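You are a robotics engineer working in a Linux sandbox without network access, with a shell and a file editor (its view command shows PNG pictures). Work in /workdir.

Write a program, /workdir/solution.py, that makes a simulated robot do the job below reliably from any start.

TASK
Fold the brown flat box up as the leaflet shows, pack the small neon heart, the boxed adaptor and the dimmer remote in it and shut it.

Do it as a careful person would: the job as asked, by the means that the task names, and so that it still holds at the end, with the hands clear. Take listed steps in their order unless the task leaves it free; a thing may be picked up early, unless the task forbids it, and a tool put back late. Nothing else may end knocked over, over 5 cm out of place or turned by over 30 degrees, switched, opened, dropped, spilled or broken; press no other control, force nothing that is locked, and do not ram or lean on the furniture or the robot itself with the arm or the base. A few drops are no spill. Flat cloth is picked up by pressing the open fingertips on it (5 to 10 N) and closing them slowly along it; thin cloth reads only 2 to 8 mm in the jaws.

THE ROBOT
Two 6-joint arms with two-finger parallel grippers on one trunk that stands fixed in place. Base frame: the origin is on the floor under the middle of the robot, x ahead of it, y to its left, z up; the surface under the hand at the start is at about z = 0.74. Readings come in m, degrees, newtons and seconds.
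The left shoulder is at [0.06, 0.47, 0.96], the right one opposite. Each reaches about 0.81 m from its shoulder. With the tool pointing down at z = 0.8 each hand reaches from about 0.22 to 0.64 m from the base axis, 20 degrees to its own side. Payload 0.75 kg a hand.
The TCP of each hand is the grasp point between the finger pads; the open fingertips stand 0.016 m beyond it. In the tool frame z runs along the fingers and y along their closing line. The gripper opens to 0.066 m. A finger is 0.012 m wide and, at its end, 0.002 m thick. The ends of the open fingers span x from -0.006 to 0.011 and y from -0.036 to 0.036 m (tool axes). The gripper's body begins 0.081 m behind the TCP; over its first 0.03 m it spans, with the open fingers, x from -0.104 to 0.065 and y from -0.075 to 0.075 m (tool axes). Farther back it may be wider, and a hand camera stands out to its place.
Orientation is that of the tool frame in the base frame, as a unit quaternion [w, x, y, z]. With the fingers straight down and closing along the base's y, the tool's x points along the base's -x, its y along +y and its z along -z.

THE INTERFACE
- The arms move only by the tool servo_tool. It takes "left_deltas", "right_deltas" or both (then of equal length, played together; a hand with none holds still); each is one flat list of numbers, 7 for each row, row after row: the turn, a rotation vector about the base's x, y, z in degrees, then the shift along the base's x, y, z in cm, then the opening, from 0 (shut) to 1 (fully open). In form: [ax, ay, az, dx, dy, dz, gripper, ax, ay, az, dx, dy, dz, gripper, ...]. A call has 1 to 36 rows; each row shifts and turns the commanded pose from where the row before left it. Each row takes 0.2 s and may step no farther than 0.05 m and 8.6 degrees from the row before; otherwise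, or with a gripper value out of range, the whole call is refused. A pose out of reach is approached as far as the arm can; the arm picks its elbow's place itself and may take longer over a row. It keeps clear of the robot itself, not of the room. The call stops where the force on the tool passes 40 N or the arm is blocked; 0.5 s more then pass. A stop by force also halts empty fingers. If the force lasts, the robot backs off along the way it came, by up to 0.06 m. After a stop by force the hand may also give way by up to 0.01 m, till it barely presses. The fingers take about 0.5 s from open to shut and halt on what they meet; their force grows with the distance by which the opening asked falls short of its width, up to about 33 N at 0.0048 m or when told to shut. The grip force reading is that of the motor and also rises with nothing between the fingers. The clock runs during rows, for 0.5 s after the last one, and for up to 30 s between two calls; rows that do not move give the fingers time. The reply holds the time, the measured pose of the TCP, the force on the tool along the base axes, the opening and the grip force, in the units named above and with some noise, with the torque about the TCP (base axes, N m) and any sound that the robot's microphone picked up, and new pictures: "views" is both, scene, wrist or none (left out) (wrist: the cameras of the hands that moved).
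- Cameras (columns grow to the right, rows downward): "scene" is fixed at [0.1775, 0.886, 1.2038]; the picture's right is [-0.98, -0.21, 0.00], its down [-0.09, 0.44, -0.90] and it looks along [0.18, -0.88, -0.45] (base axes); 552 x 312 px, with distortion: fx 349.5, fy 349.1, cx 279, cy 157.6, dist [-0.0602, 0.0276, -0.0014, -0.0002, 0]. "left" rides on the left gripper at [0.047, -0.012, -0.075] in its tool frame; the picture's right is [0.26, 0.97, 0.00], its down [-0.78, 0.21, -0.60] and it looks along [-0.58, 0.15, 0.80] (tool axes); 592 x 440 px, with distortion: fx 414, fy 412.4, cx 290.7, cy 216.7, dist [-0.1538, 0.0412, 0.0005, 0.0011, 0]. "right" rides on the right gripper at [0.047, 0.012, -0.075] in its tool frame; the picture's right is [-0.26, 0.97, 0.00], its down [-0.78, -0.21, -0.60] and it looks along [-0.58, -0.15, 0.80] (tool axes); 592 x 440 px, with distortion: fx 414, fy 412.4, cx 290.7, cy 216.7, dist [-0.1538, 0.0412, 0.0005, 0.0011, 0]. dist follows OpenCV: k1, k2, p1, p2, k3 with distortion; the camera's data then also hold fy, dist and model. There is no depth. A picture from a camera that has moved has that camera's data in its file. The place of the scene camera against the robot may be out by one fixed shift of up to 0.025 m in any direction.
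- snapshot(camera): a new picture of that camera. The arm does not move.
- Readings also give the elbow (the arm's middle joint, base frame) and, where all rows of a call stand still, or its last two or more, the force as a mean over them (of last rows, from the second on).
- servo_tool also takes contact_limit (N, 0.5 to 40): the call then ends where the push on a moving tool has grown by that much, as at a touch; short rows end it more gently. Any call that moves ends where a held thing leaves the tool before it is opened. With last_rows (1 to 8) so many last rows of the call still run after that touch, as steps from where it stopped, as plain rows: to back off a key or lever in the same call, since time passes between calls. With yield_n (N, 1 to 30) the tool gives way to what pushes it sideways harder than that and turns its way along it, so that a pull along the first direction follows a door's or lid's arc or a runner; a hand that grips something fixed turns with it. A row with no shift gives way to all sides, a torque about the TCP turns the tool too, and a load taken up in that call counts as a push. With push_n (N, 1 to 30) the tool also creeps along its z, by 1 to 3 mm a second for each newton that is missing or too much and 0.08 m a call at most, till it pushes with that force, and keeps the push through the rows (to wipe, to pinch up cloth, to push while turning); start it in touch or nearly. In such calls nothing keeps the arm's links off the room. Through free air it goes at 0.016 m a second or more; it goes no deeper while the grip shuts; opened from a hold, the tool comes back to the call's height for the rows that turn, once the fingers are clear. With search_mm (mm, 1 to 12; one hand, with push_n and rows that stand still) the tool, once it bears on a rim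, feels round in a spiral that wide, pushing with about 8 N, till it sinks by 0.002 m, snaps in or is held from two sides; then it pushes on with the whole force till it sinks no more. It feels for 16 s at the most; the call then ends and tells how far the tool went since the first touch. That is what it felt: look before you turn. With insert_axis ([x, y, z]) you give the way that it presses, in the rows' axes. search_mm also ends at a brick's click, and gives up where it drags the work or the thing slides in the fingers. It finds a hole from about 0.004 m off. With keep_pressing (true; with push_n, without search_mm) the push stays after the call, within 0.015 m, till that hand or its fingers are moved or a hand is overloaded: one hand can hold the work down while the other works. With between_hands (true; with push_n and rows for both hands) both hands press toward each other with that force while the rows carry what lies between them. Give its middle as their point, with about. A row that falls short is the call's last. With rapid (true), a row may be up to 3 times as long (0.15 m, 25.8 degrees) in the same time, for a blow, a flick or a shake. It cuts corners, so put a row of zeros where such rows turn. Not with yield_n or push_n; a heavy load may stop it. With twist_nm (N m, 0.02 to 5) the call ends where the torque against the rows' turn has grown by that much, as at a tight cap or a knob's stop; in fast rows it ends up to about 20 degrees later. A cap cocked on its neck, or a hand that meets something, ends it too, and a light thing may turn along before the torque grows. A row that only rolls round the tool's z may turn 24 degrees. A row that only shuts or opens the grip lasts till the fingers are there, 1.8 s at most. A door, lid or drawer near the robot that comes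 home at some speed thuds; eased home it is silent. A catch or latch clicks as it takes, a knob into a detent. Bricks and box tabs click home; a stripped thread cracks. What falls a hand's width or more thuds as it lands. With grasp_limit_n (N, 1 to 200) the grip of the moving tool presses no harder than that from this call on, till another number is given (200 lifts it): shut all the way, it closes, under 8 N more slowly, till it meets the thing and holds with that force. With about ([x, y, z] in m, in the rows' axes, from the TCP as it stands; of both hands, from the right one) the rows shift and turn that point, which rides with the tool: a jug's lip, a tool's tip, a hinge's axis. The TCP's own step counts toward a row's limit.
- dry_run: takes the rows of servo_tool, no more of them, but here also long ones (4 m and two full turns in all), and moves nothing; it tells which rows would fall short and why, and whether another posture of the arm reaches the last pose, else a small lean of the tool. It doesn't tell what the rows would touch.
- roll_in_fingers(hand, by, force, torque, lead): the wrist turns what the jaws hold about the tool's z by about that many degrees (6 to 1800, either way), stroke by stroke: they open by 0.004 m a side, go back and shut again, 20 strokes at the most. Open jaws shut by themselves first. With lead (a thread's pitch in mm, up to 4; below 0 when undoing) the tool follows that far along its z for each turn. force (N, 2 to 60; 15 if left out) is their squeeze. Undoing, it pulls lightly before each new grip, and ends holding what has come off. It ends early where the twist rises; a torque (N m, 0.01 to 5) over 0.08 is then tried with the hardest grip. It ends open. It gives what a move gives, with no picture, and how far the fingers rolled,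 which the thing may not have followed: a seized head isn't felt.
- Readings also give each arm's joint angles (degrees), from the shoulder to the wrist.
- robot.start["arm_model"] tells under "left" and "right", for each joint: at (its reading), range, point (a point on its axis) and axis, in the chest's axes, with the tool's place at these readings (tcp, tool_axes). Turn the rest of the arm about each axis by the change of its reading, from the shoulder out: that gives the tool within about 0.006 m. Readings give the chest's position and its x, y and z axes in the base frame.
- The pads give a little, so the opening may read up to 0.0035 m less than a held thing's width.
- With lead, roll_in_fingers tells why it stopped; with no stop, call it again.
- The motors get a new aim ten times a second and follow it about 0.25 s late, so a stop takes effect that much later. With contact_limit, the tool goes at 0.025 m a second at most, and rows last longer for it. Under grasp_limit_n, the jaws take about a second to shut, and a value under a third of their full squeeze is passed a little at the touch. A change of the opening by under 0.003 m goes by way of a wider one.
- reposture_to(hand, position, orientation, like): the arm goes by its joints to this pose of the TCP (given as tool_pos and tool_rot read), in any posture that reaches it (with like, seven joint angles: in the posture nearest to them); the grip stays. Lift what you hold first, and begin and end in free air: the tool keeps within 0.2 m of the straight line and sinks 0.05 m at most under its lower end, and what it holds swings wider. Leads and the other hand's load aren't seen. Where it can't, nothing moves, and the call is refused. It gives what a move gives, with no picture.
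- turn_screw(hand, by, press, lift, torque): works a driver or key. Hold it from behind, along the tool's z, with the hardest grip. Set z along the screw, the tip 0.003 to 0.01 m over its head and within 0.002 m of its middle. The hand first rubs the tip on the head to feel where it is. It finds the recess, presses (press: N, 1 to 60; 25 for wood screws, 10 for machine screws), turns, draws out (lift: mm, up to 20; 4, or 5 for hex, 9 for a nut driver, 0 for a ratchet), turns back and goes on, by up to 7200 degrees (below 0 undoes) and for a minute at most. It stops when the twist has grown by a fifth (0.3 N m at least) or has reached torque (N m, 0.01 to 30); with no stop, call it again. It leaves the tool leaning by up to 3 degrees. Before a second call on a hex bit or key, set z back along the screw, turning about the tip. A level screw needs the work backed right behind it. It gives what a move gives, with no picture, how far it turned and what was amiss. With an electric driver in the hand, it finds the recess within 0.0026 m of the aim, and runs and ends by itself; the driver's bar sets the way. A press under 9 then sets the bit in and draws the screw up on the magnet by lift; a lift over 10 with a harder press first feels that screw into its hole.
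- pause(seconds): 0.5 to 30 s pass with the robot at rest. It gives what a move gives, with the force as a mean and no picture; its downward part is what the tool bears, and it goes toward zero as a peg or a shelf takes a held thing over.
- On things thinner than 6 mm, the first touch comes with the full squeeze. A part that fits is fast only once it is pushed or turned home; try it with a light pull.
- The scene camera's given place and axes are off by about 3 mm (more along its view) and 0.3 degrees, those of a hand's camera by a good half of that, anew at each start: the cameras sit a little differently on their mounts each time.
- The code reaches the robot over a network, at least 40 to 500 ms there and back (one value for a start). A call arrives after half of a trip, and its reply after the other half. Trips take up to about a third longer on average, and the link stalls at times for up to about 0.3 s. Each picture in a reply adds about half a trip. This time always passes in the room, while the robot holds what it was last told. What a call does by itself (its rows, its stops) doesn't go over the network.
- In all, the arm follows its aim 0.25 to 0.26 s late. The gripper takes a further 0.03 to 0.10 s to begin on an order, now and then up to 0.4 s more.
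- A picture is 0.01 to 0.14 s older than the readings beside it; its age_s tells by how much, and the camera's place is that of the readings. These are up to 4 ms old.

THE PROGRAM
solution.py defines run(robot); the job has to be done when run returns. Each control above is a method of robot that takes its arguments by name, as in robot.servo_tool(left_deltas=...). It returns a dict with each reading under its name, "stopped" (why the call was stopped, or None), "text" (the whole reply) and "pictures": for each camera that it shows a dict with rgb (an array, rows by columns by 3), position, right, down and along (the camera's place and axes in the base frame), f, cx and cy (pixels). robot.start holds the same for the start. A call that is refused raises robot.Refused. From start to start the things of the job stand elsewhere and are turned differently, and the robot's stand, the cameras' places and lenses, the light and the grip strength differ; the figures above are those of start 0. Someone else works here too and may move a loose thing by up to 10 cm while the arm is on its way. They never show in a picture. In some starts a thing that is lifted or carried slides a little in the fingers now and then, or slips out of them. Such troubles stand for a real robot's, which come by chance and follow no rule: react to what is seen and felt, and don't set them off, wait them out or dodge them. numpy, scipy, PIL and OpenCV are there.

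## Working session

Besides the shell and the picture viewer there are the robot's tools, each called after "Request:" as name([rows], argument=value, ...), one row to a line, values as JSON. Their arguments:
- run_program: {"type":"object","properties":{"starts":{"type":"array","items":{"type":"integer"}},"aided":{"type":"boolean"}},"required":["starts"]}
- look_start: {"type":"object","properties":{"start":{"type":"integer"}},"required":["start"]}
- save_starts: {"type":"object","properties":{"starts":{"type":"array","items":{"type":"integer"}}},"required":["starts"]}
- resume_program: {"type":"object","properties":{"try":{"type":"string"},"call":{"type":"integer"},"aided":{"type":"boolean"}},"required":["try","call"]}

Start 0 reads:
clock: 0.0
left_tool_pos: [0.276, 0.0878, 1.0518]
left_tool_rot: [-0.005, 0.001, 1.0, 0.01]
left_force: [0.1, 0.5, -0.1]
left_ft_torque: [-0.01, 0.0, -0.01]
left_gripper_width: 0.0661
left_finger_force: 0.0
left_joint angles: [60.5, 17.0, 0.0, 68.8, 0.0, 95.5, 60.3]
left_elbow: [0.131, 0.3439, 1.23]
right_tool_pos: [0.3535, -0.2227, 1.0462]
right_tool_rot: [-0.008, -0.001, 1.0, -0.007]
right_force: [0.5, -0.2, 0.5]
right_ft_torque: [0.02, 0.05, -0.01]
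right_gripper_width: 0.0661
right_finger_force: 0.1
right_joint angles: [40.1, 5.5, 0.0, 85.8, 0.0, 89.9, 40.0]
right_elbow: [0.1281, -0.413, 1.2532]
chest position: [-0.0002, 0.0, 0.9601]
chest axes: [[1.0, 0.0004, 0.0], [-0.0004, 1.0, 0.0], [0.0, 0.0, 1.0]]
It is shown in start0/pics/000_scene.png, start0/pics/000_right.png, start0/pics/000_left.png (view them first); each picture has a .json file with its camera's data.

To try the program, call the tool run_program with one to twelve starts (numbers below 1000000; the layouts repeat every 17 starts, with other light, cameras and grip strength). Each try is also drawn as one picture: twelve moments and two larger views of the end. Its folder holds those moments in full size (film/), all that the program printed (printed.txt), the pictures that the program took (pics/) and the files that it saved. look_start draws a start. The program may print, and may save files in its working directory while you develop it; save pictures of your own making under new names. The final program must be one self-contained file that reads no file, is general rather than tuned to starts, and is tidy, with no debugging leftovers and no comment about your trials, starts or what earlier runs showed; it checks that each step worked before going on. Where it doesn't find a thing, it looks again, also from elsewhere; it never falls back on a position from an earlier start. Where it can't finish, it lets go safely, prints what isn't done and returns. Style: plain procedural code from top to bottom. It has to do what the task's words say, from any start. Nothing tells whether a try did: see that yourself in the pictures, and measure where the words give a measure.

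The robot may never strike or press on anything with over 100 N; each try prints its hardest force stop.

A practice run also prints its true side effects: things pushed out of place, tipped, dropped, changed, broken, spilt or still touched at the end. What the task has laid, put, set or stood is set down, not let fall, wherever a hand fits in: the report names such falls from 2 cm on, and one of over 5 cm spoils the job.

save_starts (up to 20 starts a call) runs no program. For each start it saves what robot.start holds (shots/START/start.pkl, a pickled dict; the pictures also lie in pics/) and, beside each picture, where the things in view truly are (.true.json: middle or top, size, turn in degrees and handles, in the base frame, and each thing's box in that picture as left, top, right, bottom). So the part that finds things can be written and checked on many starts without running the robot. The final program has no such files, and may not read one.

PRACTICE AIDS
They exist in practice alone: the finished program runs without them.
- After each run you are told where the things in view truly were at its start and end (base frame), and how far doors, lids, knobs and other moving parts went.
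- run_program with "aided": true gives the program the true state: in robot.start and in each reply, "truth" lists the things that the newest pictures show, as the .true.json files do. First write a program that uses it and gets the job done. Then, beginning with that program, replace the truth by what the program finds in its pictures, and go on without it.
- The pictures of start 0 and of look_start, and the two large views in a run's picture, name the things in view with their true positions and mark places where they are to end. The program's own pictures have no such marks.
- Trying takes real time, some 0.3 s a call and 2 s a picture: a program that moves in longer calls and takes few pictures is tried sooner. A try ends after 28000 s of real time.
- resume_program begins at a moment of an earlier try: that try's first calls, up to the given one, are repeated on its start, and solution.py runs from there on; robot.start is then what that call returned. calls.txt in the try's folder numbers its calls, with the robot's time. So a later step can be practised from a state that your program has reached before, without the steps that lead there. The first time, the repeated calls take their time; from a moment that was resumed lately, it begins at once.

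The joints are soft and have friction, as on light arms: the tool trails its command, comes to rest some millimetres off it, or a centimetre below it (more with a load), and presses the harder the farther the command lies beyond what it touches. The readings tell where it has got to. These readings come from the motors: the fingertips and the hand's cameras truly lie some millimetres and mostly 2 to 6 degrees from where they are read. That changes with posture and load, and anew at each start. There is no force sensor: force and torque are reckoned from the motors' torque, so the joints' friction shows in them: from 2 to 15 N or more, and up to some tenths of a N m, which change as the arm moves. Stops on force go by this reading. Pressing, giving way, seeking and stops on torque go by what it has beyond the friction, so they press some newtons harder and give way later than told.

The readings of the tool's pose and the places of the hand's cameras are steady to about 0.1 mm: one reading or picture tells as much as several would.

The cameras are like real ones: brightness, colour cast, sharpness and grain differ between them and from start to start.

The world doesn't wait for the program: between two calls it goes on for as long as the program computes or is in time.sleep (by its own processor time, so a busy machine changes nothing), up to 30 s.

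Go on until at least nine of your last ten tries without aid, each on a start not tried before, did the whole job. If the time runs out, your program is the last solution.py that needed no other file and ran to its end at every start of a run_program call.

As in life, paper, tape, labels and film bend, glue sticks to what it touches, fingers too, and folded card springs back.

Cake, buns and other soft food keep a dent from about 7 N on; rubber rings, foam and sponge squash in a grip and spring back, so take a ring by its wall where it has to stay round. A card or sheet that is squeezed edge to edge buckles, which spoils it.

```bash
cd /workdir; ls -laR . | head -60; cat start0/pics/*.json; nproc; free -g; python3 -V
```

```text
.:
total 16
drwxr-xr-x  4 agent agent 4096 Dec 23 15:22 .
drwxr-xr-x 22 root  root  4096 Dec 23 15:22 ..
drwxr-xr-x  2 agent agent 4096 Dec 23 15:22 pics
drwxr-xr-x  3 agent agent 4096 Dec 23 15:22 start0

./pics:
total 8
drwxr-xr-x 2 agent agent 4096 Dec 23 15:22 .
drwxr-xr-x 4 agent agent 4096 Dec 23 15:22 ..

./start0:
total 12
drwxr-xr-x 3 agent agent 4096 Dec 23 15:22 .
drwxr-xr-x 4 agent agent 4096 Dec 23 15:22 ..
drwxr-xr-x 2 agent agent 4096 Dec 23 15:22 pics

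./start0/pics:
total 888
drwxr-xr-x 2 agent agent   4096 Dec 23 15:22 .
drwxr-xr-x 3 agent agent   4096 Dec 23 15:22 ..
-rw-r--r-- 1 agent agent    275 Jan  1  1970 000_left.json
-rw-r--r-- 1 agent agent 324518 Jan  1  1970 000_left.png
-rw-r--r-- 1 agent agent    278 Jan  1  1970 000_right.json
-rw-r--r-- 1 agent agent 297703 Jan  1  1970 000_right.png
-rw-r--r-- 1 agent agent    276 Jan  1  1970 000_scene.json
-rw-r--r-- 1 agent agent 259633 Jan  1  1970 000_scene.png
{"position": [0.2294, 0.0732, 1.1274], "right": [-0.2526, 0.9674, 0.0208], "down": [0.7826, 0.1916, 0.5923], "along": [0.5689, 0.1659, -0.8055], "f": 414.0, "cx": 290.7, "cy": 216.7, "fy": 412.4, "dist": [-0.1538, 0.0412, 0.0005, 0.0011, 0], "model": "radial", "age_s": 0.09}{"position": [0.3077, -0.2079, 1.1224], "right": [0.2551, 0.9668, -0.0174], "down": [0.7849, -0.1965, 0.5876], "along": [0.5646, -0.1636, -0.809], "f": 414.0, "cx": 290.7, "cy": 216.7, "fy": 412.4, "dist": [-0.1538, 0.0412, 0.0005, 0.0011, 0], "model": "radial", "age_s": 0.084}{"position": [0.1775, 0.886, 1.2038], "right": [-0.9787, -0.2054, 0.0], "down": [-0.0916, 0.4365, -0.8951], "along": [0.1839, -0.876, -0.446], "f": 349.5, "cx": 279.0, "cy": 157.6, "fy": 349.1, "dist": [-0.0602, 0.0276, -0.0014, -0.0002, 0], "model": "radial", "age_s": 0.092}2
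               total        used        free      shared  buff/cache   available
Mem:               3           0           3           0           0           3
Swap:              0           0           0
Python 3.13.15
```

View /workdir/start0/pics/000_scene.png

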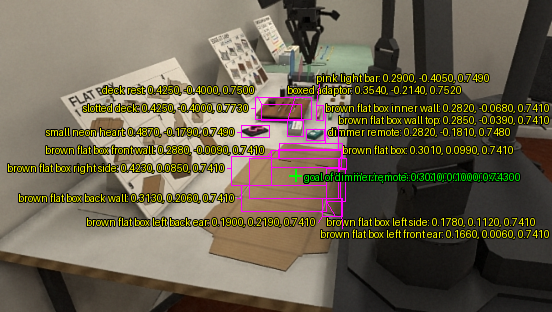

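View /workdir/start0/pics/000_right.png

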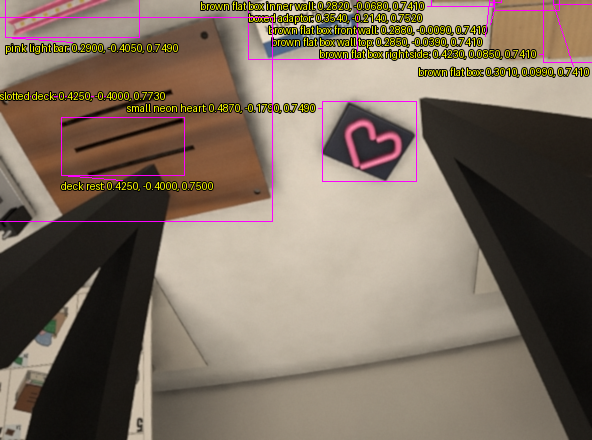

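View /workdir/start0/pics/000_left.png

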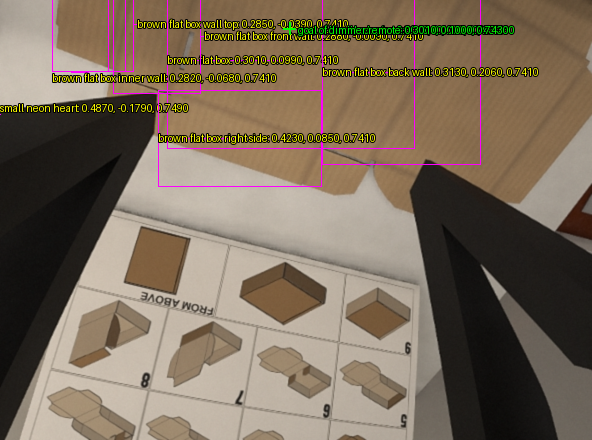

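Request:
save_starts(starts=[0,1,2,3,4,5,6,7,8,9,10,11,12,13,14,15,16])

```text
shots/0: start.pkl, pics/000_scene.true.json, pics/000_right.true.json, pics/000_left.true.json
shots/1: start.pkl, pics/000_scene.true.json, pics/000_right.true.json, pics/000_left.true.json
shots/2: start.pkl, pics/000_scene.true.json, pics/000_right.true.json, pics/000_left.true.json
shots/3: start.pkl, pics/000_scene.true.json, pics/000_right.true.json, pics/000_left.true.json
shots/4: start.pkl, pics/000_scene.true.json, pics/000_right.true.json, pics/000_left.true.json
shots/5: start.pkl, pics/000_scene.true.json, pics/000_right.true.json, pics/000_left.true.json
shots/6: start.pkl, pics/000_scene.true.json, pics/000_right.true.json, pics/000_left.true.json
shots/7: start.pkl, pics/000_scene.true.json, pics/000_right.true.json, pics/000_left.true.json
shots/8: start.pkl, pics/000_scene.true.json, pics/000_right.true.json, pics/000_left.true.json
shots/9: start.pkl, pics/000_scene.true.json, pics/000_right.true.json, pics/000_left.true.json
shots/10: start.pkl, pics/000_scene.true.json, pics/000_right.true.json, pics/000_left.true.json
shots/11: start.pkl, pics/000_scene.true.json, pics/000_right.true.json, pics/000_left.true.json
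shots/12: start.pkl, pics/000_scene.true.json, pics/000_right.true.json, pics/000_left.true.json
shots/13: start.pkl, pics/000_scene.true.json, pics/000_right.true.json, pics/000_left.true.json
shots/14: start.pkl, pics/000_scene.true.json, pics/000_right.true.json, pics/000_left.true.json
shots/15: start.pkl, pics/000_scene.true.json, pics/000_right.true.json, pics/000_left.true.json
shots/16: start.pkl, pics/000_scene.true.json, pics/000_right.true.json, pics/000_left.true.json
```

```bash
cd /workdir; ls -R shots/0; cat shots/0/pics/000_scene.true.json; echo; python3 -c "
import pickle
d=pickle.load(open('shots/0/start.pkl','rb'))
for k,v in d.items():
    if k=='pictures':
        for c,p in v.items(): print(c,{a:(b if a!='rgb' else b.shape) for a,b in p.items()})
    else: print(k,repr(v))
"; pip list 2>/dev/null
```

```text
shots/0:
pics
start.pkl

shots/0/pics:
000_left.json
000_left.png
000_left.true.json
000_right.json
000_right.png
000_right.true.json
000_scene.json
000_scene.png
000_scene.true.json
{"time_s": 0.0, "things": [{"name": "brown flat box", "centre": [0.301, 0.099, 0.741], "size": [0.193, 0.163, 0.003], "yaw": -6.0, "tilt": 0, "foot_top_z": [0.74, 0.743], "box": [249, 158, 338, 198]}, {"name": "small neon heart", "centre": [0.487, -0.179, 0.749], "size": [0.075, 0.058, 0.018], "yaw": 52.0, "tilt": 0, "foot_top_z": [0.74, 0.758], "box": [241, 125, 269, 137]}, {"name": "brown flat box inside", "top": [0.301, 0.1, 0.743], "size": [0.166, 0.126], "yaw": -6.0}, {"name": "boxed adaptor", "centre": [0.354, -0.214, 0.752], "size": [0.078, 0.046, 0.024], "yaw": -86.0, "tilt": 0, "foot_top_z": [0.74, 0.764], "box": [287, 120, 303, 136]}, {"name": "dimmer remote", "centre": [0.282, -0.181, 0.748], "size": [0.062, 0.034, 0.016], "yaw": -111.0, "tilt": 0, "foot_top_z":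 [0.74, 0.756], "box": [306, 129, 324, 140]}, {"name": "brown flat box front wall", "centre": [0.288, -0.009, 0.741], "moves": "turns", "axis": [-0.99, 0.11, 0.0], "pivot": [0.291, 0.017, 0.741], "now": -0.0, "shut_open": [90.0, 0.0], "box": [271, 150, 341, 167]}, {"name": "brown flat box left side", "centre": [0.178, 0.112, 0.741], "moves": "turns", "axis": [0.11, 0.99, 0.0], "pivot": [0.205, 0.109, 0.741], "now": 0.0, "shut_open": [90.0, 0.0], "box": [326, 168, 345, 201]}, {"name": "brown flat box back wall", "centre": [0.313, 0.206, 0.741], "moves": "turns", "axis": [0.99, -0.11, 0.0], "pivot": [0.31, 0.18, 0.741], "now": -0.0, "shut_open": [90.0, 0.0], "box": [241, 185, 326, 211]}, {"name": "brown flat box wall top", "centre": [0.285, -0.039, 0.741], "moves": "turns", "axis": [-0.99, 0.11, 0.0], "pivot": [0.285, -0.035, 0.741], "now": -0.0, "shut_open": [90.0, 0.0], "box": [278, 149, 341, 158]}, {"name": "brown flat box left front ear", "centre": [0.166, 0.006, 0.741], "handles": [[0.174, -0.018, 0.741]], "moves": "turns", "axis": [-0.99, 0.11, 0.0], "pivot": [0.169, 0.035, 0.741], "now": -0.0, "shut_open": [90.0, 0.0], "box": [339, 158, 346, 169]}, {"name": "slotted deck", "centre": [0.425, -0.4, 0.773], "size": [0.228, 0.178, 0.027], "yaw": -90.0, "tilt": 0, "foot_top_z": [0.76, 0.787], "box": [255, 97, 311, 119]}, {"name": "brown flat box right side", "centre": [0.423, 0.085, 0.741], "moves": "turns", "axis": [-0.11, -0.99, 0.0], "pivot": [0.396, 0.088, 0.741], "now": 0.0, "shut_open": [90.0, 0.0], "box": [231, 156, 271, 185]}, {"name": "brown flat box inner wall", "centre": [0.282, -0.068, 0.741], "handles": [[0.28, -0.086, 0.741]], "moves": "turns", "axis": [-0.99, 0.11, 0.0], "pivot": [0.285, -0.042, 0.741], "now": -0.0, "shut_open": [90.0, 0.0], "box": [279, 143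, 342, 158]}, {"name": "brown flat box left back ear", "centre": [0.19, 0.219, 0.741], "handles": [[0.203, 0.241, 0.741]], "moves": "turns", "axis": [0.99, -0.11, 0.0], "pivot": [0.186, 0.19, 0.741], "now": 0.0, "shut_open": [90.0, 0.0], "box": [322, 198, 342, 216]}, {"name": "deck rest", "centre": [0.425, -0.4, 0.75], "size": [0.162, 0.15, 0.02], "yaw": -90.0, "tilt": 0, "foot_top_z": [0.74, 0.76], "box": [261, 104, 301, 120]}, {"name": "pink light bar", "centre": [0.29, -0.405, 0.749], "size": [0.12, 0.014, 0.018], "yaw": -90.0, "tilt": 0, "foot_top_z": [0.74, 0.758], "box": [316, 105, 323, 120]}]}
stopped None
text 'clock: 0.0\nleft_tool_pos: [0.276, 0.0878, 1.0518]\nleft_tool_rot: [-0.005, 0.001, 1.0, 0.01]\nleft_force: [0.1, 0.5, -0.1]\nleft_ft_torque: [-0.01, 0.0, -0.01]\nleft_gripper_width: 0.0661\nleft_finger_force: 0.0\nleft_joint angles: [60.5, 17.0, 0.0, 68.8, 0.0, 95.5, 60.3]\nleft_elbow: [0.131, 0.3439, 1.23]\nright_tool_pos: [0.3535, -0.2227, 1.0462]\nright_tool_rot: [-0.008, -0.001, 1.0, -0.007]\nright_force: [0.5, -0.2, 0.5]\nright_ft_torque: [0.02, 0.05, -0.01]\nright_gripper_width: 0.0661\nright_finger_force: 0.1\nright_joint angles: [40.1, 5.5, 0.0, 85.8, 0.0, 89.9, 40.0]\nright_elbow: [0.1281, -0.413, 1.2532]\nchest position: [-0.0002, 0.0, 0.9601]\nchest axes: [[1.0, 0.0004, 0.0], [-0.0004, 1.0, 0.0], [0.0, 0.0, 1.0]]'
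clock 0.0
left_tool_pos [0.276, 0.0878, 1.0518]
left_tool_rot [-0.005, 0.001, 1.0, 0.01]
left_force [0.1, 0.5, -0.1]
left_ft_torque [-0.01, 0.0, -0.01]
left_gripper_width 0.0661
left_finger_force 0.0
left_joint angles [60.5, 17.0, 0.0, 68.8, 0.0, 95.5, 60.3]
left_elbow [0.131, 0.3439, 1.23]
right_tool_pos [0.3535, -0.2227, 1.0462]
right_tool_rot [-0.008, -0.001, 1.0, -0.007]
right_force [0.5, -0.2, 0.5]
right_ft_torque [0.02, 0.05, -0.01]
right_gripper_width 0.0661
right_finger_force 0.1
right_joint angles [40.1, 5.5, 0.0, 85.8, 0.0, 89.9, 40.0]
right_elbow [0.1281, -0.413, 1.2532]
chest position [-0.0002, 0.0, 0.9601]
chest axes [[1.0, 0.0004, 0.0], [-0.0004, 1.0, 0.0], [0.0, 0.0, 1.0]]
scene {'position': array([0.1775, 0.886 , 1.2038]), 'right': array([-0.9787, -0.2054,  0.    ]), 'down': array([-0.0916,  0.4365, -0.8951]), 'along': array([ 0.1839, -0.876 , -0.446 ]), 'f': 349.5, 'cx': 279.0, 'cy': 157.6, 'fy': 349.1, 'dist': array([-0.0602,  0.0276, -0.0014, -0.0002,  0.    ]), 'model': 'radial', 'age_s': 0.092, 'rgb': (312, 552, 3)}
right {'position': array([ 0.3077, -0.2079,  1.1224]), 'right': array([ 0.2551,  0.9668, -0.0174]), 'down': array([ 0.7849, -0.1965,  0.5876]), 'along': array([ 0.5646, -0.1636, -0.809 ]), 'f': 414.0, 'cx': 290.7, 'cy': 216.7, 'fy': 412.4, 'dist': array([-0.1538,  0.0412,  0.0005,  0.0011,  0.    ]), 'model': 'radial', 'age_s': 0.084, 'rgb': (440, 592, 3)}
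left {'position': array([0.2294, 0.0732, 1.1274]), 'right': array([-0.2526,  0.9674,  0.0208]), 'down': array([0.7826, 0.1916, 0.5923]), 'along': array([ 0.5689,  0.1659, -0.8055]), 'f': 414.0, 'cx': 290.7, 'cy': 216.7, 'fy': 412.4, 'dist': array([-0.1538,  0.0412,  0.0005,  0.0011,  0.    ]), 'model': 'radial', 'age_s': 0.09, 'rgb': (440, 592, 3)}
arm_model {'left': {'at': [60.52, 16.96, 0.0, 68.83, 0.03, 95.48, 60.32], 'range': [[-175.0, 175.0], [-104.0, 70.0], [0.0, 0.0], [2.0, 178.0], [-175.0, 175.0], [-105.0, 126.0], [-175.0, 175.0]], 'point': [[0.06, 0.47, -0.048], [0.06, 0.47, 0.0], [0.06, 0.47, 0.0], [0.1311, 0.3442, 0.2696], [0.2293, 0.1706, 0.2843], [0.2784, 0.0838, 0.2916], [0.2772, 0.0858, 0.1869]], 'axis': [[0.0, 0.0, -1.0], [0.8705, 0.4922, 0.0], [0.0, 0.0, 0.0], [0.8705, 0.4922, 0.0], [-0.4908, 0.8682, -0.0734], [0.8705, 0.4921, -0.0005], [0.0113, -0.0191, 0.9998]], 'slides': [False, False, False, False, False, False, False], 'tcp': [0.2762, 0.0876, 0.0919], 'tool_axes': [[-0.9999, 0.0026, 0.0106], [0.0028, 0.9998, 0.019], [-0.0105, 0.0191, -0.9998]]}, 'right': {'at': [40.11, 5.52, 0.0, 85.83, 0.0, 89.87, 39.97], 'range': [[-175.0, 175.0], [-104.0, 70.0], [0.0, 0.0], [2.0, 178.0], [-175.0, 175.0], [-105.0, 126.0], [-175.0, 175.0]], 'point': [[0.06, -0.47, -0.0481], [0.06, -0.47, 0.0], [0.06, -0.47, 0.0], [0.1274, -0.4132, 0.2929], [0.2803, -0.2844, 0.2882], [0.3568, -0.22, 0.2858], [0.3551, -0.2214, 0.1811]], 'axis': [[0.0, 0.0, 1.0], [-0.6442, 0.7648, 0.0], [0.0, 0.0, 0.0], [-0.6442, 0.7648, 0.0], [0.7646, 0.6441, -0.0235], [-0.6442, 0.7648, 0.0], [-0.0162, -0.0137, -0.9998]], 'slides': [False, False, False, False, False, False, False], 'tcp': [0.3536, -0.2227, 0.0861], 'tool_axes': [[-0.9999, -0.0015, 0.0154], [-0.0017, 0.9999, -0.0136], [-0.0154, -0.0137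, -0.9998]]}}
```

```bash
cd /workdir; python3 -c "
import json,glob
for s in range(17):
    T={}
    for c in ['scene','left','right']:
        for t in json.load(open(f'shots/{s}/pics/000_{c}.true.json'))['things']:
            T[t['name']]=t
    print('=====',s)
    for n,t in T.items():
        if 'size' in t and 'centre' in t: print('  ',n,t['centre'],t['size'],t['yaw'])
"; python3 -c "import numpy,scipy,cv2,PIL;print(numpy.__version__,scipy.__version__,cv2.__version__,PIL.__version__)"; python3 -c "import matplotlib"; which gcc g++; python3 -c "import mujoco"
```

```text
===== 0
   brown flat box [0.301, 0.099, 0.741] [0.193, 0.163, 0.003] -6.0
   small neon heart [0.487, -0.179, 0.749] [0.075, 0.058, 0.018] 52.0
   boxed adaptor [0.354, -0.214, 0.752] [0.078, 0.046, 0.024] -86.0
   dimmer remote [0.282, -0.181, 0.748] [0.062, 0.034, 0.016] -111.0
   slotted deck [0.425, -0.4, 0.773] [0.228, 0.178, 0.027] -90.0
   deck rest [0.425, -0.4, 0.75] [0.162, 0.15, 0.02] -90.0
   pink light bar [0.29, -0.405, 0.749] [0.12, 0.014, 0.018] -90.0
===== 1
   brown flat box [0.327, 0.14, 0.741] [0.193, 0.163, 0.003] -3.0
   small neon heart [0.603, -0.098, 0.749] [0.075, 0.058, 0.018] -126.0
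   boxed adaptor [0.449, -0.095, 0.752] [0.078, 0.046, 0.024] -95.0
   dimmer remote [0.349, -0.185, 0.748] [0.062, 0.034, 0.016] 143.0
   leaflet [0.683, 0.296, 0.873] [0.42, 0.193, 0.265] -94.0
===== 2
   brown flat box [0.364, 0.197, 0.741] [0.193, 0.163, 0.003] -3.0
   small neon heart [0.527, -0.152, 0.749] [0.075, 0.058, 0.018] 12.0
   boxed adaptor [0.331, -0.116, 0.752] [0.078, 0.046, 0.024] -41.0
   dimmer remote [0.365, -0.249, 0.748] [0.062, 0.034, 0.016] -12.0
   green light bar [0.295, -0.355, 0.749] [0.12, 0.014, 0.018] -90.0
   pink light bar [0.34, -0.355, 0.749] [0.12, 0.014, 0.018] -90.0
   blue light bar [0.25, -0.355, 0.749] [0.12, 0.014, 0.018] -90.0
===== 3
   brown flat box [0.364, 0.103, 0.741] [0.193, 0.163, 0.003] 31.0
   small neon heart [0.592, -0.263, 0.749] [0.075, 0.058, 0.018] -46.0
   boxed adaptor [0.431, -0.272, 0.752] [0.078, 0.046, 0.024] 109.0
   dimmer remote [0.315, -0.225, 0.748] [0.062, 0.034, 0.016] -43.0
===== 4
   brown flat box [0.391, 0.135, 0.741] [0.193, 0.163, 0.003] -10.0
   small neon heart [0.578, -0.184, 0.749] [0.075, 0.058, 0.018] 95.0
   boxed adaptor [0.445, -0.15, 0.752] [0.078, 0.046, 0.024] -106.0
   dimmer remote [0.322, -0.143, 0.748] [0.062, 0.034, 0.016] -102.0
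   slotted deck [0.475, -0.35, 0.773] [0.228, 0.178, 0.027] -90.0
   pink light bar [0.34, -0.355, 0.749] [0.12, 0.014, 0.018] -90.0
   deck rest [0.475, -0.35, 0.75] [0.162, 0.15, 0.02] -90.0
   green light bar [0.295, -0.355, 0.749] [0.12, 0.014, 0.018] -90.0
   blue light bar [0.25, -0.355, 0.749] [0.12, 0.014, 0.018] -90.0
===== 5
   brown flat box [0.328, 0.222, 0.741] [0.193, 0.163, 0.003] -36.0
   small neon heart [0.538, 0.046, 0.749] [0.075, 0.058, 0.018] 112.0
   boxed adaptor [0.353, -0.083, 0.752] [0.078, 0.046, 0.024] -92.0
   dimmer remote [0.247, -0.056, 0.748] [0.062, 0.034, 0.016] -119.0
===== 6
   brown flat box [0.419, 0.157, 0.741] [0.193, 0.163, 0.003] -4.0
   small neon heart [0.468, -0.098, 0.749] [0.075, 0.058, 0.018] -173.0
   boxed adaptor [0.531, -0.216, 0.752] [0.078, 0.046, 0.024] -120.0
   dimmer remote [0.413, -0.185, 0.748] [0.062, 0.034, 0.016] 8.0
   pink light bar [0.34, -0.405, 0.749] [0.12, 0.014, 0.018] -90.0
   green light bar [0.295, -0.405, 0.749] [0.12, 0.014, 0.018] -90.0
   slotted deck [0.475, -0.4, 0.773] [0.228, 0.178, 0.027] -90.0
===== 7
   brown flat box [0.524, 0.222, 0.741] [0.193, 0.163, 0.003] 4.0
   small neon heart [0.595, -0.13, 0.749] [0.075, 0.058, 0.018] -83.0
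   boxed adaptor [0.461, -0.067, 0.752] [0.078, 0.046, 0.024] -85.0
   dimmer remote [0.311, -0.088, 0.748] [0.062, 0.034, 0.016] 136.0
   blue light bar [0.3, -0.305, 0.749] [0.12, 0.014, 0.018] -90.0
   green light bar [0.345, -0.305, 0.749] [0.12, 0.014, 0.018] -90.0
   pink light bar [0.39, -0.305, 0.749] [0.12, 0.014, 0.018] -90.0
===== 8
   brown flat box [0.447, 0.089, 0.741] [0.193, 0.163, 0.003] -9.0
   small neon heart [0.593, -0.135, 0.749] [0.075, 0.058, 0.018] 107.0
   boxed adaptor [0.465, -0.164, 0.752] [0.078, 0.046, 0.024] 96.0
   dimmer remote [0.383, -0.236, 0.748] [0.062, 0.034, 0.016] 70.0
   green light bar [0.345, -0.405, 0.749] [0.12, 0.014, 0.018] -90.0
   pink light bar [0.39, -0.405, 0.749] [0.12, 0.014, 0.018] -90.0
   blue light bar [0.3, -0.405, 0.749] [0.12, 0.014, 0.018] -90.0
===== 9
   brown flat box [0.329, 0.088, 0.741] [0.193, 0.163, 0.003] -21.0
   small neon heart [0.499, -0.189, 0.749] [0.075, 0.058, 0.018] -158.0
   boxed adaptor [0.4, -0.228, 0.752] [0.078, 0.046, 0.024] -95.0
   dimmer remote [0.284, -0.241, 0.748] [0.062, 0.034, 0.016] 80.0
===== 10
   brown flat box [0.373, 0.114, 0.741] [0.193, 0.163, 0.003] -7.0
   small neon heart [0.565, -0.19, 0.749] [0.075, 0.058, 0.018] 134.0
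   boxed adaptor [0.468, -0.15, 0.752] [0.078, 0.046, 0.024] -102.0
   dimmer remote [0.302, -0.223, 0.748] [0.062, 0.034, 0.016] -89.0
   pink light bar [0.39, -0.405, 0.749] [0.12, 0.014, 0.018] -90.0
   green light bar [0.345, -0.405, 0.749] [0.12, 0.014, 0.018] -90.0
   blue light bar [0.3, -0.405, 0.749] [0.12, 0.014, 0.018] -90.0
   slotted deck [0.576, -0.351, 0.773] [0.228, 0.178, 0.027] -83.0
===== 11
   brown flat box [0.265, 0.179, 0.741] [0.193, 0.163, 0.003] -3.0
   small neon heart [0.427, -0.03, 0.749] [0.075, 0.058, 0.018] -77.0
   boxed adaptor [0.576, 0.003, 0.752] [0.078, 0.046, 0.024] 60.0
   dimmer remote [0.322, -0.125, 0.748] [0.062, 0.034, 0.016] 158.0
   slotted deck [0.425, -0.3, 0.773] [0.228, 0.178, 0.027] -90.0
   pink light bar [0.29, -0.305, 0.749] [0.12, 0.014, 0.018] -90.0
   deck rest [0.425, -0.3, 0.75] [0.162, 0.15, 0.02] -90.0
===== 12
   brown flat box [0.386, 0.145, 0.741] [0.193, 0.163, 0.003] 23.0
   small neon heart [0.584, -0.079, 0.749] [0.075, 0.058, 0.018] 102.0
   boxed adaptor [0.425, -0.161, 0.752] [0.078, 0.046, 0.024] -47.0
   dimmer remote [0.263, -0.097, 0.748] [0.062, 0.034, 0.016] 23.0
   pink light bar [0.34, -0.355, 0.749] [0.12, 0.014, 0.018] -90.0
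   slotted deck [0.475, -0.35, 0.773] [0.228, 0.178, 0.027] -90.0
   green light bar [0.295, -0.355, 0.749] [0.12, 0.014, 0.018] -90.0
   deck rest [0.475, -0.35, 0.75] [0.162, 0.15, 0.02] -90.0
   blue light bar [0.25, -0.355, 0.749] [0.12, 0.014, 0.018] -90.0
===== 13
   brown flat box [0.342, 0.164, 0.741] [0.193, 0.163, 0.003] 30.0
   small neon heart [0.461, -0.099, 0.749] [0.075, 0.058, 0.018] 152.0
   boxed adaptor [0.319, -0.18, 0.752] [0.078, 0.046, 0.024] 162.0
   dimmer remote [0.351, -0.082, 0.748] [0.062, 0.034, 0.016] 113.0
===== 14
   brown flat box [0.373, 0.08, 0.741] [0.193, 0.163, 0.003] -9.0
   small neon heart [0.521, -0.21, 0.749] [0.075, 0.058, 0.018] 4.0
   boxed adaptor [0.314, -0.298, 0.752] [0.078, 0.046, 0.024] -71.0
   dimmer remote [0.295, -0.203, 0.748] [0.062, 0.034, 0.016] -31.0
   slotted deck [0.475, -0.45, 0.773] [0.228, 0.178, 0.027] -90.0
===== 15
   brown flat box [0.35, 0.262, 0.741] [0.193, 0.163, 0.003] -14.0
   small neon heart [0.524, -0.05, 0.749] [0.075, 0.058, 0.018] 124.0
   boxed adaptor [0.392, -0.11, 0.752] [0.078, 0.046, 0.024] -176.0
   dimmer remote [0.316, -0.011, 0.748] [0.062, 0.034, 0.016] -84.0
   slotted deck [0.425, -0.3, 0.773] [0.228, 0.178, 0.027] -90.0
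   deck rest [0.425, -0.3, 0.75] [0.162, 0.15, 0.02] -90.0
===== 16
   brown flat box [0.352, 0.135, 0.741] [0.193, 0.163, 0.003] -5.0
   small neon heart [0.608, -0.166, 0.749] [0.075, 0.058, 0.018] 160.0
   boxed adaptor [0.422, -0.121, 0.752] [0.078, 0.046, 0.024] 12.0
   dimmer remote [0.319, -0.109, 0.748] [0.062, 0.034, 0.016] -68.0
2.3.5 1.16.1 4.12.0 12.3.0Traceback (most recent call last):
  File "<string>", line 1, in <module>
    import matplotlib
ModuleNotFoundError: No module named 'matplotlib'
which: no gcc in (/usr/local/sbin:/usr/local/bin:/usr/sbin:/usr/bin:/sbin:/bin)
which: no g++ in (/usr/local/sbin:/usr/local/bin:/usr/sbin:/usr/bin:/sbin:/bin)
```

```bash
cd /workdir; mkdir -p tmp; python3 -c "
from PIL import Image
import pickle, numpy as np
for name,rng in [('a',range(0,9)),('b',range(9,17))]:
    W=Image.new('RGB',(552*3,312*3))
    for i,s in enumerate(rng):
        d=pickle.load(open(f'shots/{s}/start.pkl','rb'))
        W.paste(Image.fromarray(d['pictures']['scene']['rgb']),((i%3)*552,(i//3)*312))
    W.save(f'tmp/scenes_{name}.png')
"
```

```text
(no output)
```

View /workdir/tmp/scenes_a.png

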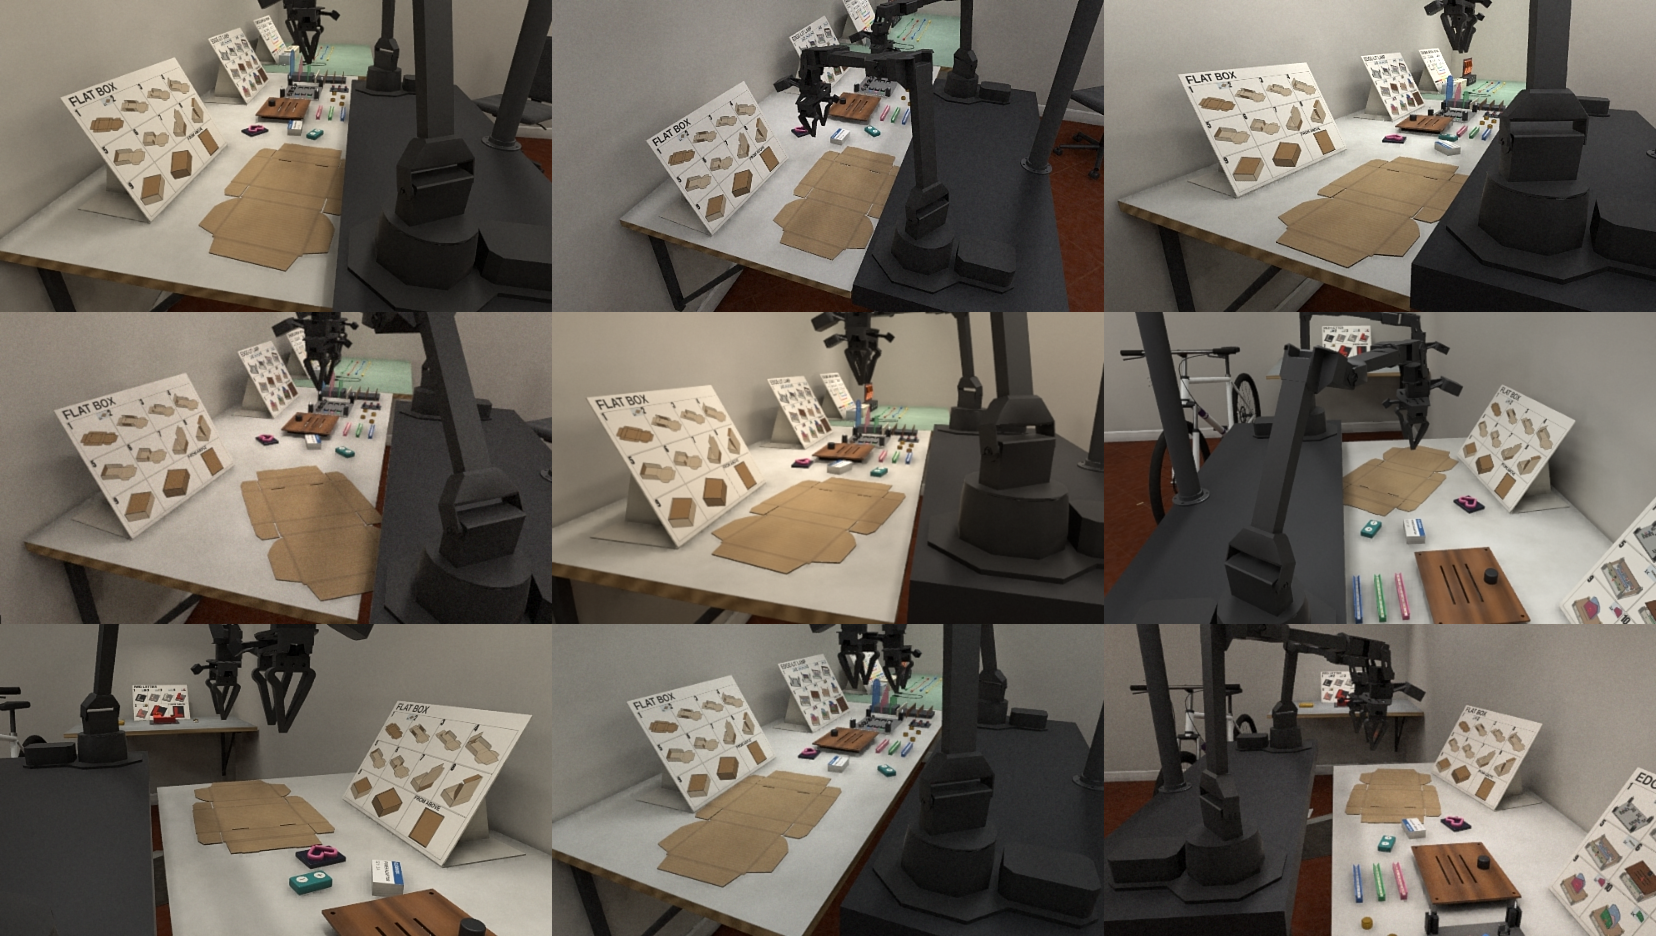

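View /workdir/tmp/scenes_b.png

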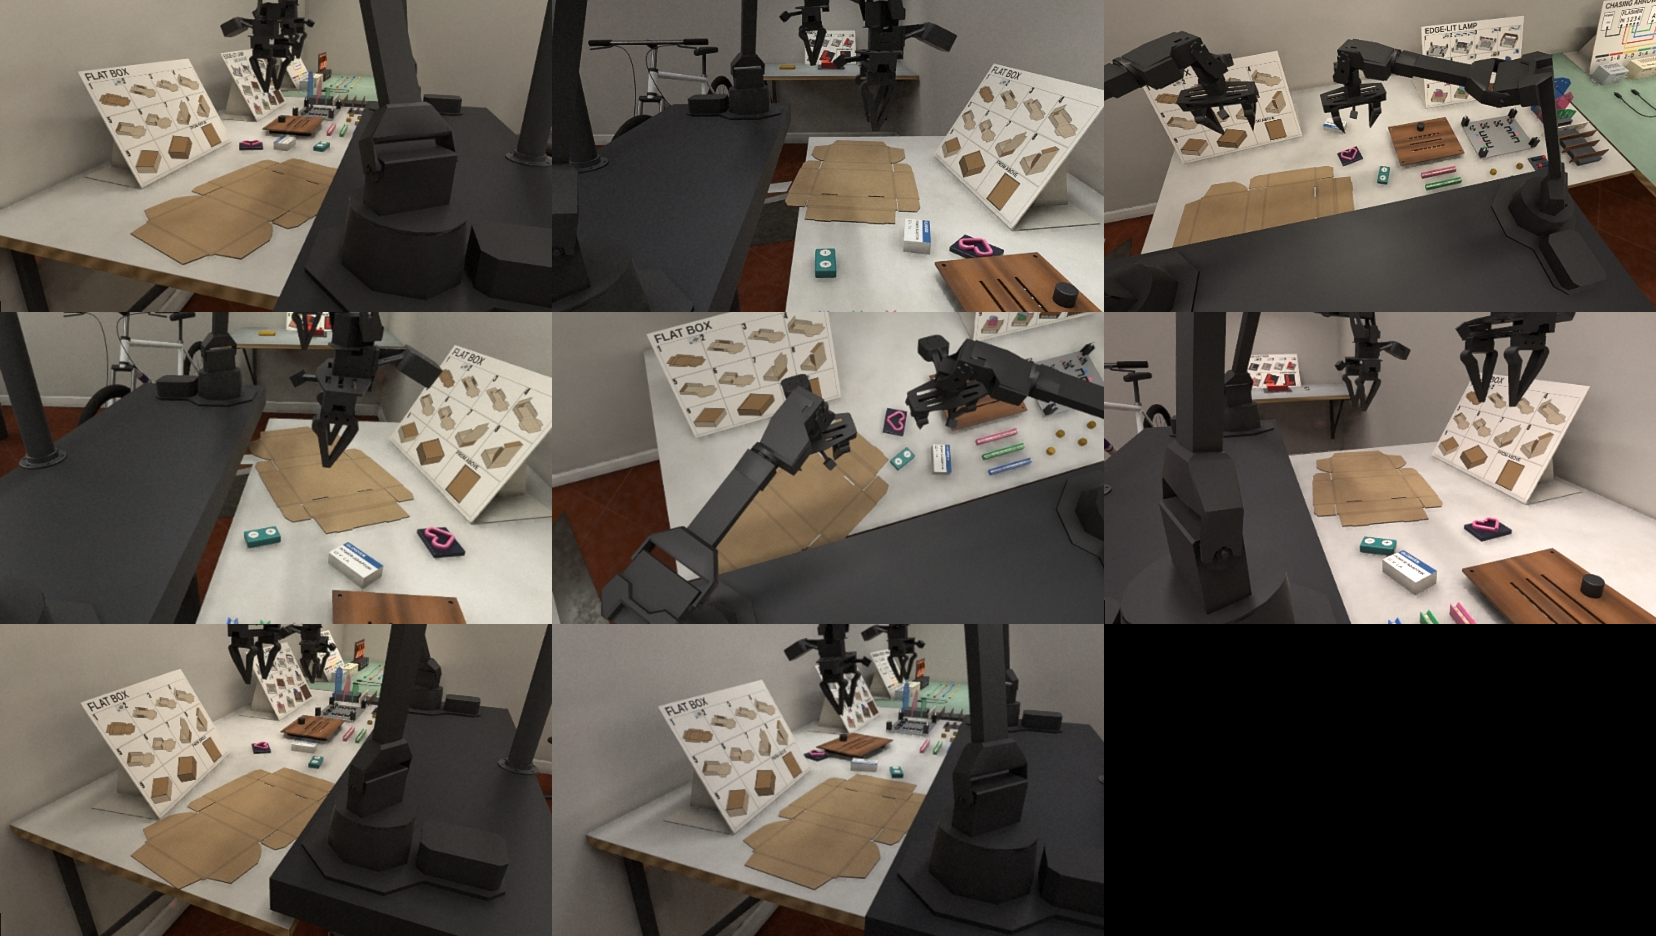

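```bash
cd /workdir; python3 -c "
import json,glob,numpy as np
seen={}
for s in range(17):
    T={}
    for c in ['scene','left','right']:
        for t in json.load(open(f'shots/{s}/pics/000_{c}.true.json'))['things']:
            T[t['name']]=t
    b=T['brown flat box']; 
    ax=T['brown flat box front wall']['axis']
    a=np.radians(b['yaw']);R=np.array([[np.cos(a),np.sin(a),0],[-np.sin(a),np.cos(a),0],[0,0,1]]);c=np.array(b['centre'])
    for n,t in T.items():
        if 'pivot' in t:
            seen.setdefault(n,[]).append(np.r_[R@(np.array(t['centre'])-c),R@(np.array(t['pivot'])-c),R@np.array(t['axis']),R@(np.array(t.get('handles',[c])[0])-c),t['shut_open']])
        elif n not in seen: print(s,t); seen[n]=None
np.set_printoptions(precision=4,suppress=True,linewidth=200)
for n,v in seen.items():
    if v: print(n,len(v),np.mean(v,0))
"
python3 -c "
import pickle
for s in range(17):
    d=pickle.load(open(f'/workdir/shots/{s}/start.pkl','rb'))
    p=d['pictures']
    print(s,d['left_tool_pos'],d['right_tool_pos'],d['chest position'],d['arm_model']['left']['point'][1],p['scene']['position'],p['scene']['f'],p['scene']['rgb'].shape,p['left']['f'],p['left']['rgb'].shape,p['left']['dist'])
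"
```

```text
0 {'name': 'brown flat box', 'centre': [0.301, 0.099, 0.741], 'size': [0.193, 0.163, 0.003], 'yaw': -6.0, 'tilt': 0, 'foot_top_z': [0.74, 0.743], 'box': [553, -12, 594, 4]}
0 {'name': 'small neon heart', 'centre': [0.487, -0.179, 0.749], 'size': [0.075, 0.058, 0.018], 'yaw': 52.0, 'tilt': 0, 'foot_top_z': [0.74, 0.758], 'box': [322, 101, 416, 181]}
0 {'name': 'brown flat box inside', 'top': [0.301, 0.1, 0.743], 'size': [0.166, 0.126], 'yaw': -6.0}
0 {'name': 'boxed adaptor', 'centre': [0.354, -0.214, 0.752], 'size': [0.078, 0.046, 0.024], 'yaw': -86.0, 'tilt': 0, 'foot_top_z': [0.74, 0.764], 'box': [248, -24, 357, 59]}
0 {'name': 'dimmer remote', 'centre': [0.282, -0.181, 0.748], 'size': [0.062, 0.034, 0.016], 'yaw': -111.0, 'tilt': 0, 'foot_top_z': [0.74, 0.756]}
0 {'name': 'slotted deck', 'centre': [0.425, -0.4, 0.773], 'size': [0.228, 0.178, 0.027], 'yaw': -90.0, 'tilt': 0, 'foot_top_z': [0.76, 0.787], 'box': [-14, 17, 272, 221]}
0 {'name': 'deck rest', 'centre': [0.425, -0.4, 0.75], 'size': [0.162, 0.15, 0.02], 'yaw': -90.0, 'tilt': 0, 'foot_top_z': [0.74, 0.76], 'box': [61, 117, 184, 175]}
0 {'name': 'pink light bar', 'centre': [0.29, -0.405, 0.749], 'size': [0.12, 0.014, 0.018], 'yaw': -90.0, 'tilt': 0, 'foot_top_z': [0.74, 0.758], 'box': [5, -19, 139, 37]}
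1 {'name': 'leaflet', 'centre': [0.683, 0.296, 0.873], 'size': [0.42, 0.193, 0.265], 'yaw': -94.0, 'tilt': 0, 'foot_top_z': [0.74, 1.005]}
2 {'name': 'green light bar', 'centre': [0.295, -0.355, 0.749], 'size': [0.12, 0.014, 0.018], 'yaw': -90.0, 'tilt': 0, 'foot_top_z': [0.74, 0.758], 'box': [28, 25, 151, 82]}
2 {'name': 'blue light bar', 'centre': [0.25, -0.355, 0.749], 'size': [0.12, 0.014, 0.018], 'yaw': -90.0, 'tilt': 0, 'foot_top_z': [0.74, 0.758], 'box': [3, -19, 132, 36]}
brown flat box front wall 17 [ 0.0001 -0.1084  0.     -0.0001 -0.0818  0.     -1.0006 -0.0007  0.      0.      0.      0.     90.      0.    ]
brown flat box left side 14 [-0.1231 -0.0001  0.     -0.0965 -0.0002  0.     -0.0013  1.0004  0.      0.      0.      0.     90.      0.    ]
brown flat box back wall 16 [ 0.0002  0.1082  0.     -0.      0.0817  0.      1.0008  0.0007  0.      0.      0.      0.     90.      0.    ]
brown flat box wall top 17 [ 0.     -0.1383  0.     -0.0001 -0.1347  0.     -1.0006 -0.0007  0.      0.      0.      0.     90.      0.    ]
brown flat box left front ear 11 [-0.1231 -0.1076  0.     -0.1239 -0.0783  0.     -1.0005 -0.002   0.     -0.1127 -0.1303  0.     90.      0.    ]
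brown flat box right side 10 [ 0.1233 -0.0001  0.      0.0965  0.      0.     -0.0001 -0.9997  0.      0.      0.      0.     90.      0.    ]
brown flat box inner wall 16 [-0.0001 -0.1676  0.      0.0001 -0.1416  0.     -1.0004 -0.0005  0.     -0.0001 -0.1857  0.     90.      0.    ]
brown flat box left back ear 15 [-0.1231  0.1074  0.     -0.1238  0.0782  0.      1.0004  0.0007  0.     -0.1125  0.1301  0.     90.      0.    ]
brown flat box right back ear 9 [ 0.1232  0.1076  0.      0.1239  0.078   0.      1.0002 -0.0007  0.      0.1188  0.1303  0.     90.      0.    ]
brown flat box right lid wing 5 [ 0.1129  0.2146  0.      0.0926  0.2112  0.     -0.0023 -1.0013  0.      0.1294  0.2268  0.     90.      0.    ]
brown flat box lid 6 [ 0.0004  0.2112  0.      0.0002  0.1346  0.      0.9999 -0.0011  0.      0.      0.      0.     90.      0.    ]
brown flat box right front ear 11 [ 0.1232 -0.1076  0.      0.1239 -0.0783  0.     -1.      0.0002  0.      0.1189 -0.1303  0.     90.      0.    ]
brown flat box left lid wing 3 [-0.1112  0.2147  0.     -0.0912  0.2113  0.      0.0014  1.0025  0.     -0.1279  0.2275  0.     90.      0.    ]
brown flat box lid flap 1 [ 0.0011  0.3098  0.      0.0004  0.287   0.      1.0021 -0.0012  0.      0.0005  0.3242  0.     90.      0.    ]
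0 [0.276, 0.0878, 1.0518] [0.3535, -0.2227, 1.0462] [-0.0002, 0.0, 0.9601] [0.06, 0.47, 0.0] [0.1775 0.886  1.2038] 349.5 (312, 552, 3) 414.0 (440, 592, 3) [-0.1538  0.0412  0.0005  0.0011  0.    ]
1 [0.4044, 0.2314, 0.9736] [0.3244, -0.139, 1.0044] [0.0001, 0.0001, 0.96] [0.06, 0.47, 0.0] [0.0268 1.1202 1.5082] 395.0 (312, 552, 3) 414.0 (440, 592, 3) [-0.1538  0.0412  0.0005  0.0011  0.    ]
2 [0.2637, 0.1215, 1.071] [0.3161, -0.1589, 1.0527] [-0.0, 0.0001, 0.9601] [0.06, 0.47, 0.0] [0.0583 0.9259 1.0934] 355.6 (312, 552, 3) 414.0 (440, 592, 3) [-0.1538  0.0412  0.0005  0.0011  0.    ]
3 [0.3491, 0.0504, 1.0275] [0.3629, -0.2075, 1.0494] [-0.0001, 0.0, 0.9601] [0.06, 0.47, 0.0] [0.1781 0.8997 1.2188] 376.3 (312, 552, 3) 414.0 (440, 592, 3) [-0.1538  0.0412  0.0005  0.0011  0.    ]
4 [0.3276, 0.1331, 1.0317] [0.3985, -0.2279, 1.0145] [0.0, 0.0, 0.96] [0.06, 0.47, 0.0] [0.1544 0.9844 1.0708] 395.0 (312, 552, 3) 414.0 (440, 592, 3) [-0.1538  0.0412  0.0005  0.0011  0.    ]
5 [0.4237, 0.3793, 1.022] [0.3444, -0.0731, 0.9997] [0.0, -0.0001, 0.9598] [0.06, 0.47, 0.0] [ 0.1896 -0.9184  1.3359] 395.0 (312, 552, 3) 414.0 (440, 592, 3) [-0.1538  0.0412  0.0005  0.0011  0.    ]
6 [0.3319, 0.123, 0.9997] [0.3477, -0.2312, 1.0137] [-0.0001, 0.0, 0.9598] [0.06, 0.47, 0.0] [ 0.1868 -0.6991  1.0743] 395.0 (312, 552, 3) 414.0 (440, 592, 3) [-0.1538  0.0412  0.0005  0.0011  0.    ]
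7 [0.3154, 0.1603, 1.0576] [0.2837, -0.0521, 1.0066] [0.0001, 0.0001, 0.96] [0.06, 0.47, 0.0] [0.0301 0.9722 1.212 ] 385.9 (312, 552, 3) 414.0 (440, 592, 3) [-0.1538  0.0412  0.0005  0.0011  0.    ]
8 [0.3339, 0.1145, 0.9818] [0.3527, -0.2245, 1.0139] [0.0002, -0.0001, 0.9599] [0.06, 0.47, 0.0] [ 0.2708 -1.1311  1.2376] 395.0 (312, 552, 3) 414.0 (440, 592, 3) [-0.1538  0.0412  0.0005  0.0011  0.    ]
9 [0.3432, 0.0802, 0.9836] [0.3672, -0.1997, 1.0261] [-0.0002, -0.0, 0.96] [0.06, 0.47, 0.0] [0.0844 0.8652 1.1082] 374.8 (312, 552, 3) 414.0 (440, 592, 3) [-0.1538  0.0412  0.0005  0.0011  0.    ]
10 [0.2756, 0.0892, 1.0499] [0.378, -0.1761, 0.9833] [0.0, 0.0001, 0.9599] [0.06, 0.47, 0.0] [ 0.3029 -0.7589  1.1466] 388.0 (312, 552, 3) 414.0 (440, 592, 3) [-0.1538  0.0412  0.0005  0.0011  0.    ]
11 [0.3543, 0.2217, 1.0303] [0.3465, -0.061, 0.9779] [0.0001, 0.0001, 0.96] [0.06, 0.47, 0.0] [-0.1207 -0.0205  1.4776] 260.0 (312, 552, 3) 414.0 (440, 592, 3) [-0.1538  0.0412  0.0005  0.0011  0.    ]
12 [0.3242, 0.1409, 1.0591] [0.3758, -0.1811, 0.9702] [0.0, -0.0, 0.96] [0.06, 0.47, 0.0] [ 0.3571 -0.6746  1.1981] 395.0 (312, 552, 3) 414.0 (440, 592, 3) [-0.1538  0.0412  0.0005  0.0011  0.    ]
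13 [0.3168, 0.1574, 1.0255] [0.3383, -0.1002, 1.0137] [0.0, -0.0, 0.9601] [0.06, 0.47, 0.0] [0.057  0.1992 1.7517] 395.0 (312, 552, 3) 414.0 (440, 592, 3) [-0.1538  0.0412  0.0005  0.0011  0.    ]
14 [0.3455, 0.07, 0.9637] [0.4301, -0.3196, 1.0294] [-0.0, -0.0, 0.96] [0.06, 0.47, 0.0] [ 0.1157 -0.7476  1.1091] 368.0 (312, 552, 3) 414.0 (440, 592, 3) [-0.1538  0.0412  0.0005  0.0011  0.    ]
15 [0.3519, 0.2999, 1.0616] [0.3463, -0.0587, 1.0005] [0.0002, 0.0001, 0.9601] [0.06, 0.47, 0.0] [-0.0054  0.9765  1.2132] 367.6 (312, 552, 3) 414.0 (440, 592, 3) [-0.1538  0.0412  0.0005  0.0011  0.    ]
16 [0.3756, 0.183, 0.9948] [0.325, -0.1376, 1.0209] [0.0001, -0.0, 0.9601] [0.06, 0.47, 0.0] [0.0679 0.9477 1.1662] 389.5 (312, 552, 3) 414.0 (440, 592, 3) [-0.1538  0.0412  0.0005  0.0011  0.    ]
```

Request:
look_start(start=7)

```text
clock: 0.0
left_tool_pos: [0.3154, 0.1603, 1.0576]
left_tool_rot: [-0.006, 0.001, 1.0, 0.008]
left_force: [-0.7, 0.1, -0.4]
left_ft_torque: [0.01, 0.03, -0.01]
left_gripper_width: 0.066
left_finger_force: 0.1
left_joint angles: [50.5, 9.0, 0.0, 79.0, 0.0, 93.2, 50.3]
left_elbow: [0.1269, 0.388, 1.2469]
right_tool_pos: [0.2837, -0.0521, 1.0066]
right_tool_rot: [-0.005, -0.003, 1.0, -0.009]
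right_force: [-0.2, 0.6, 0.1]
right_ft_torque: [-0.01, -0.04, 0.04]
right_gripper_width: 0.066
right_finger_force: 0.1
right_joint angles: [61.8, 24.4, 0.0, 66.1, 0.1, 90.7, 61.4]
right_elbow: [0.1441, -0.3131, 1.2091]
chest position: [0.0001, 0.0001, 0.96]
chest axes: [[1.0, 0.0004, 0.0], [-0.0004, 1.0, 0.0], [0.0, 0.0, 1.0]]
pictures: runs/002_start7/pics/000_scene.png, runs/002_start7/pics/000_right.png, runs/002_start7/pics/000_left.png
```

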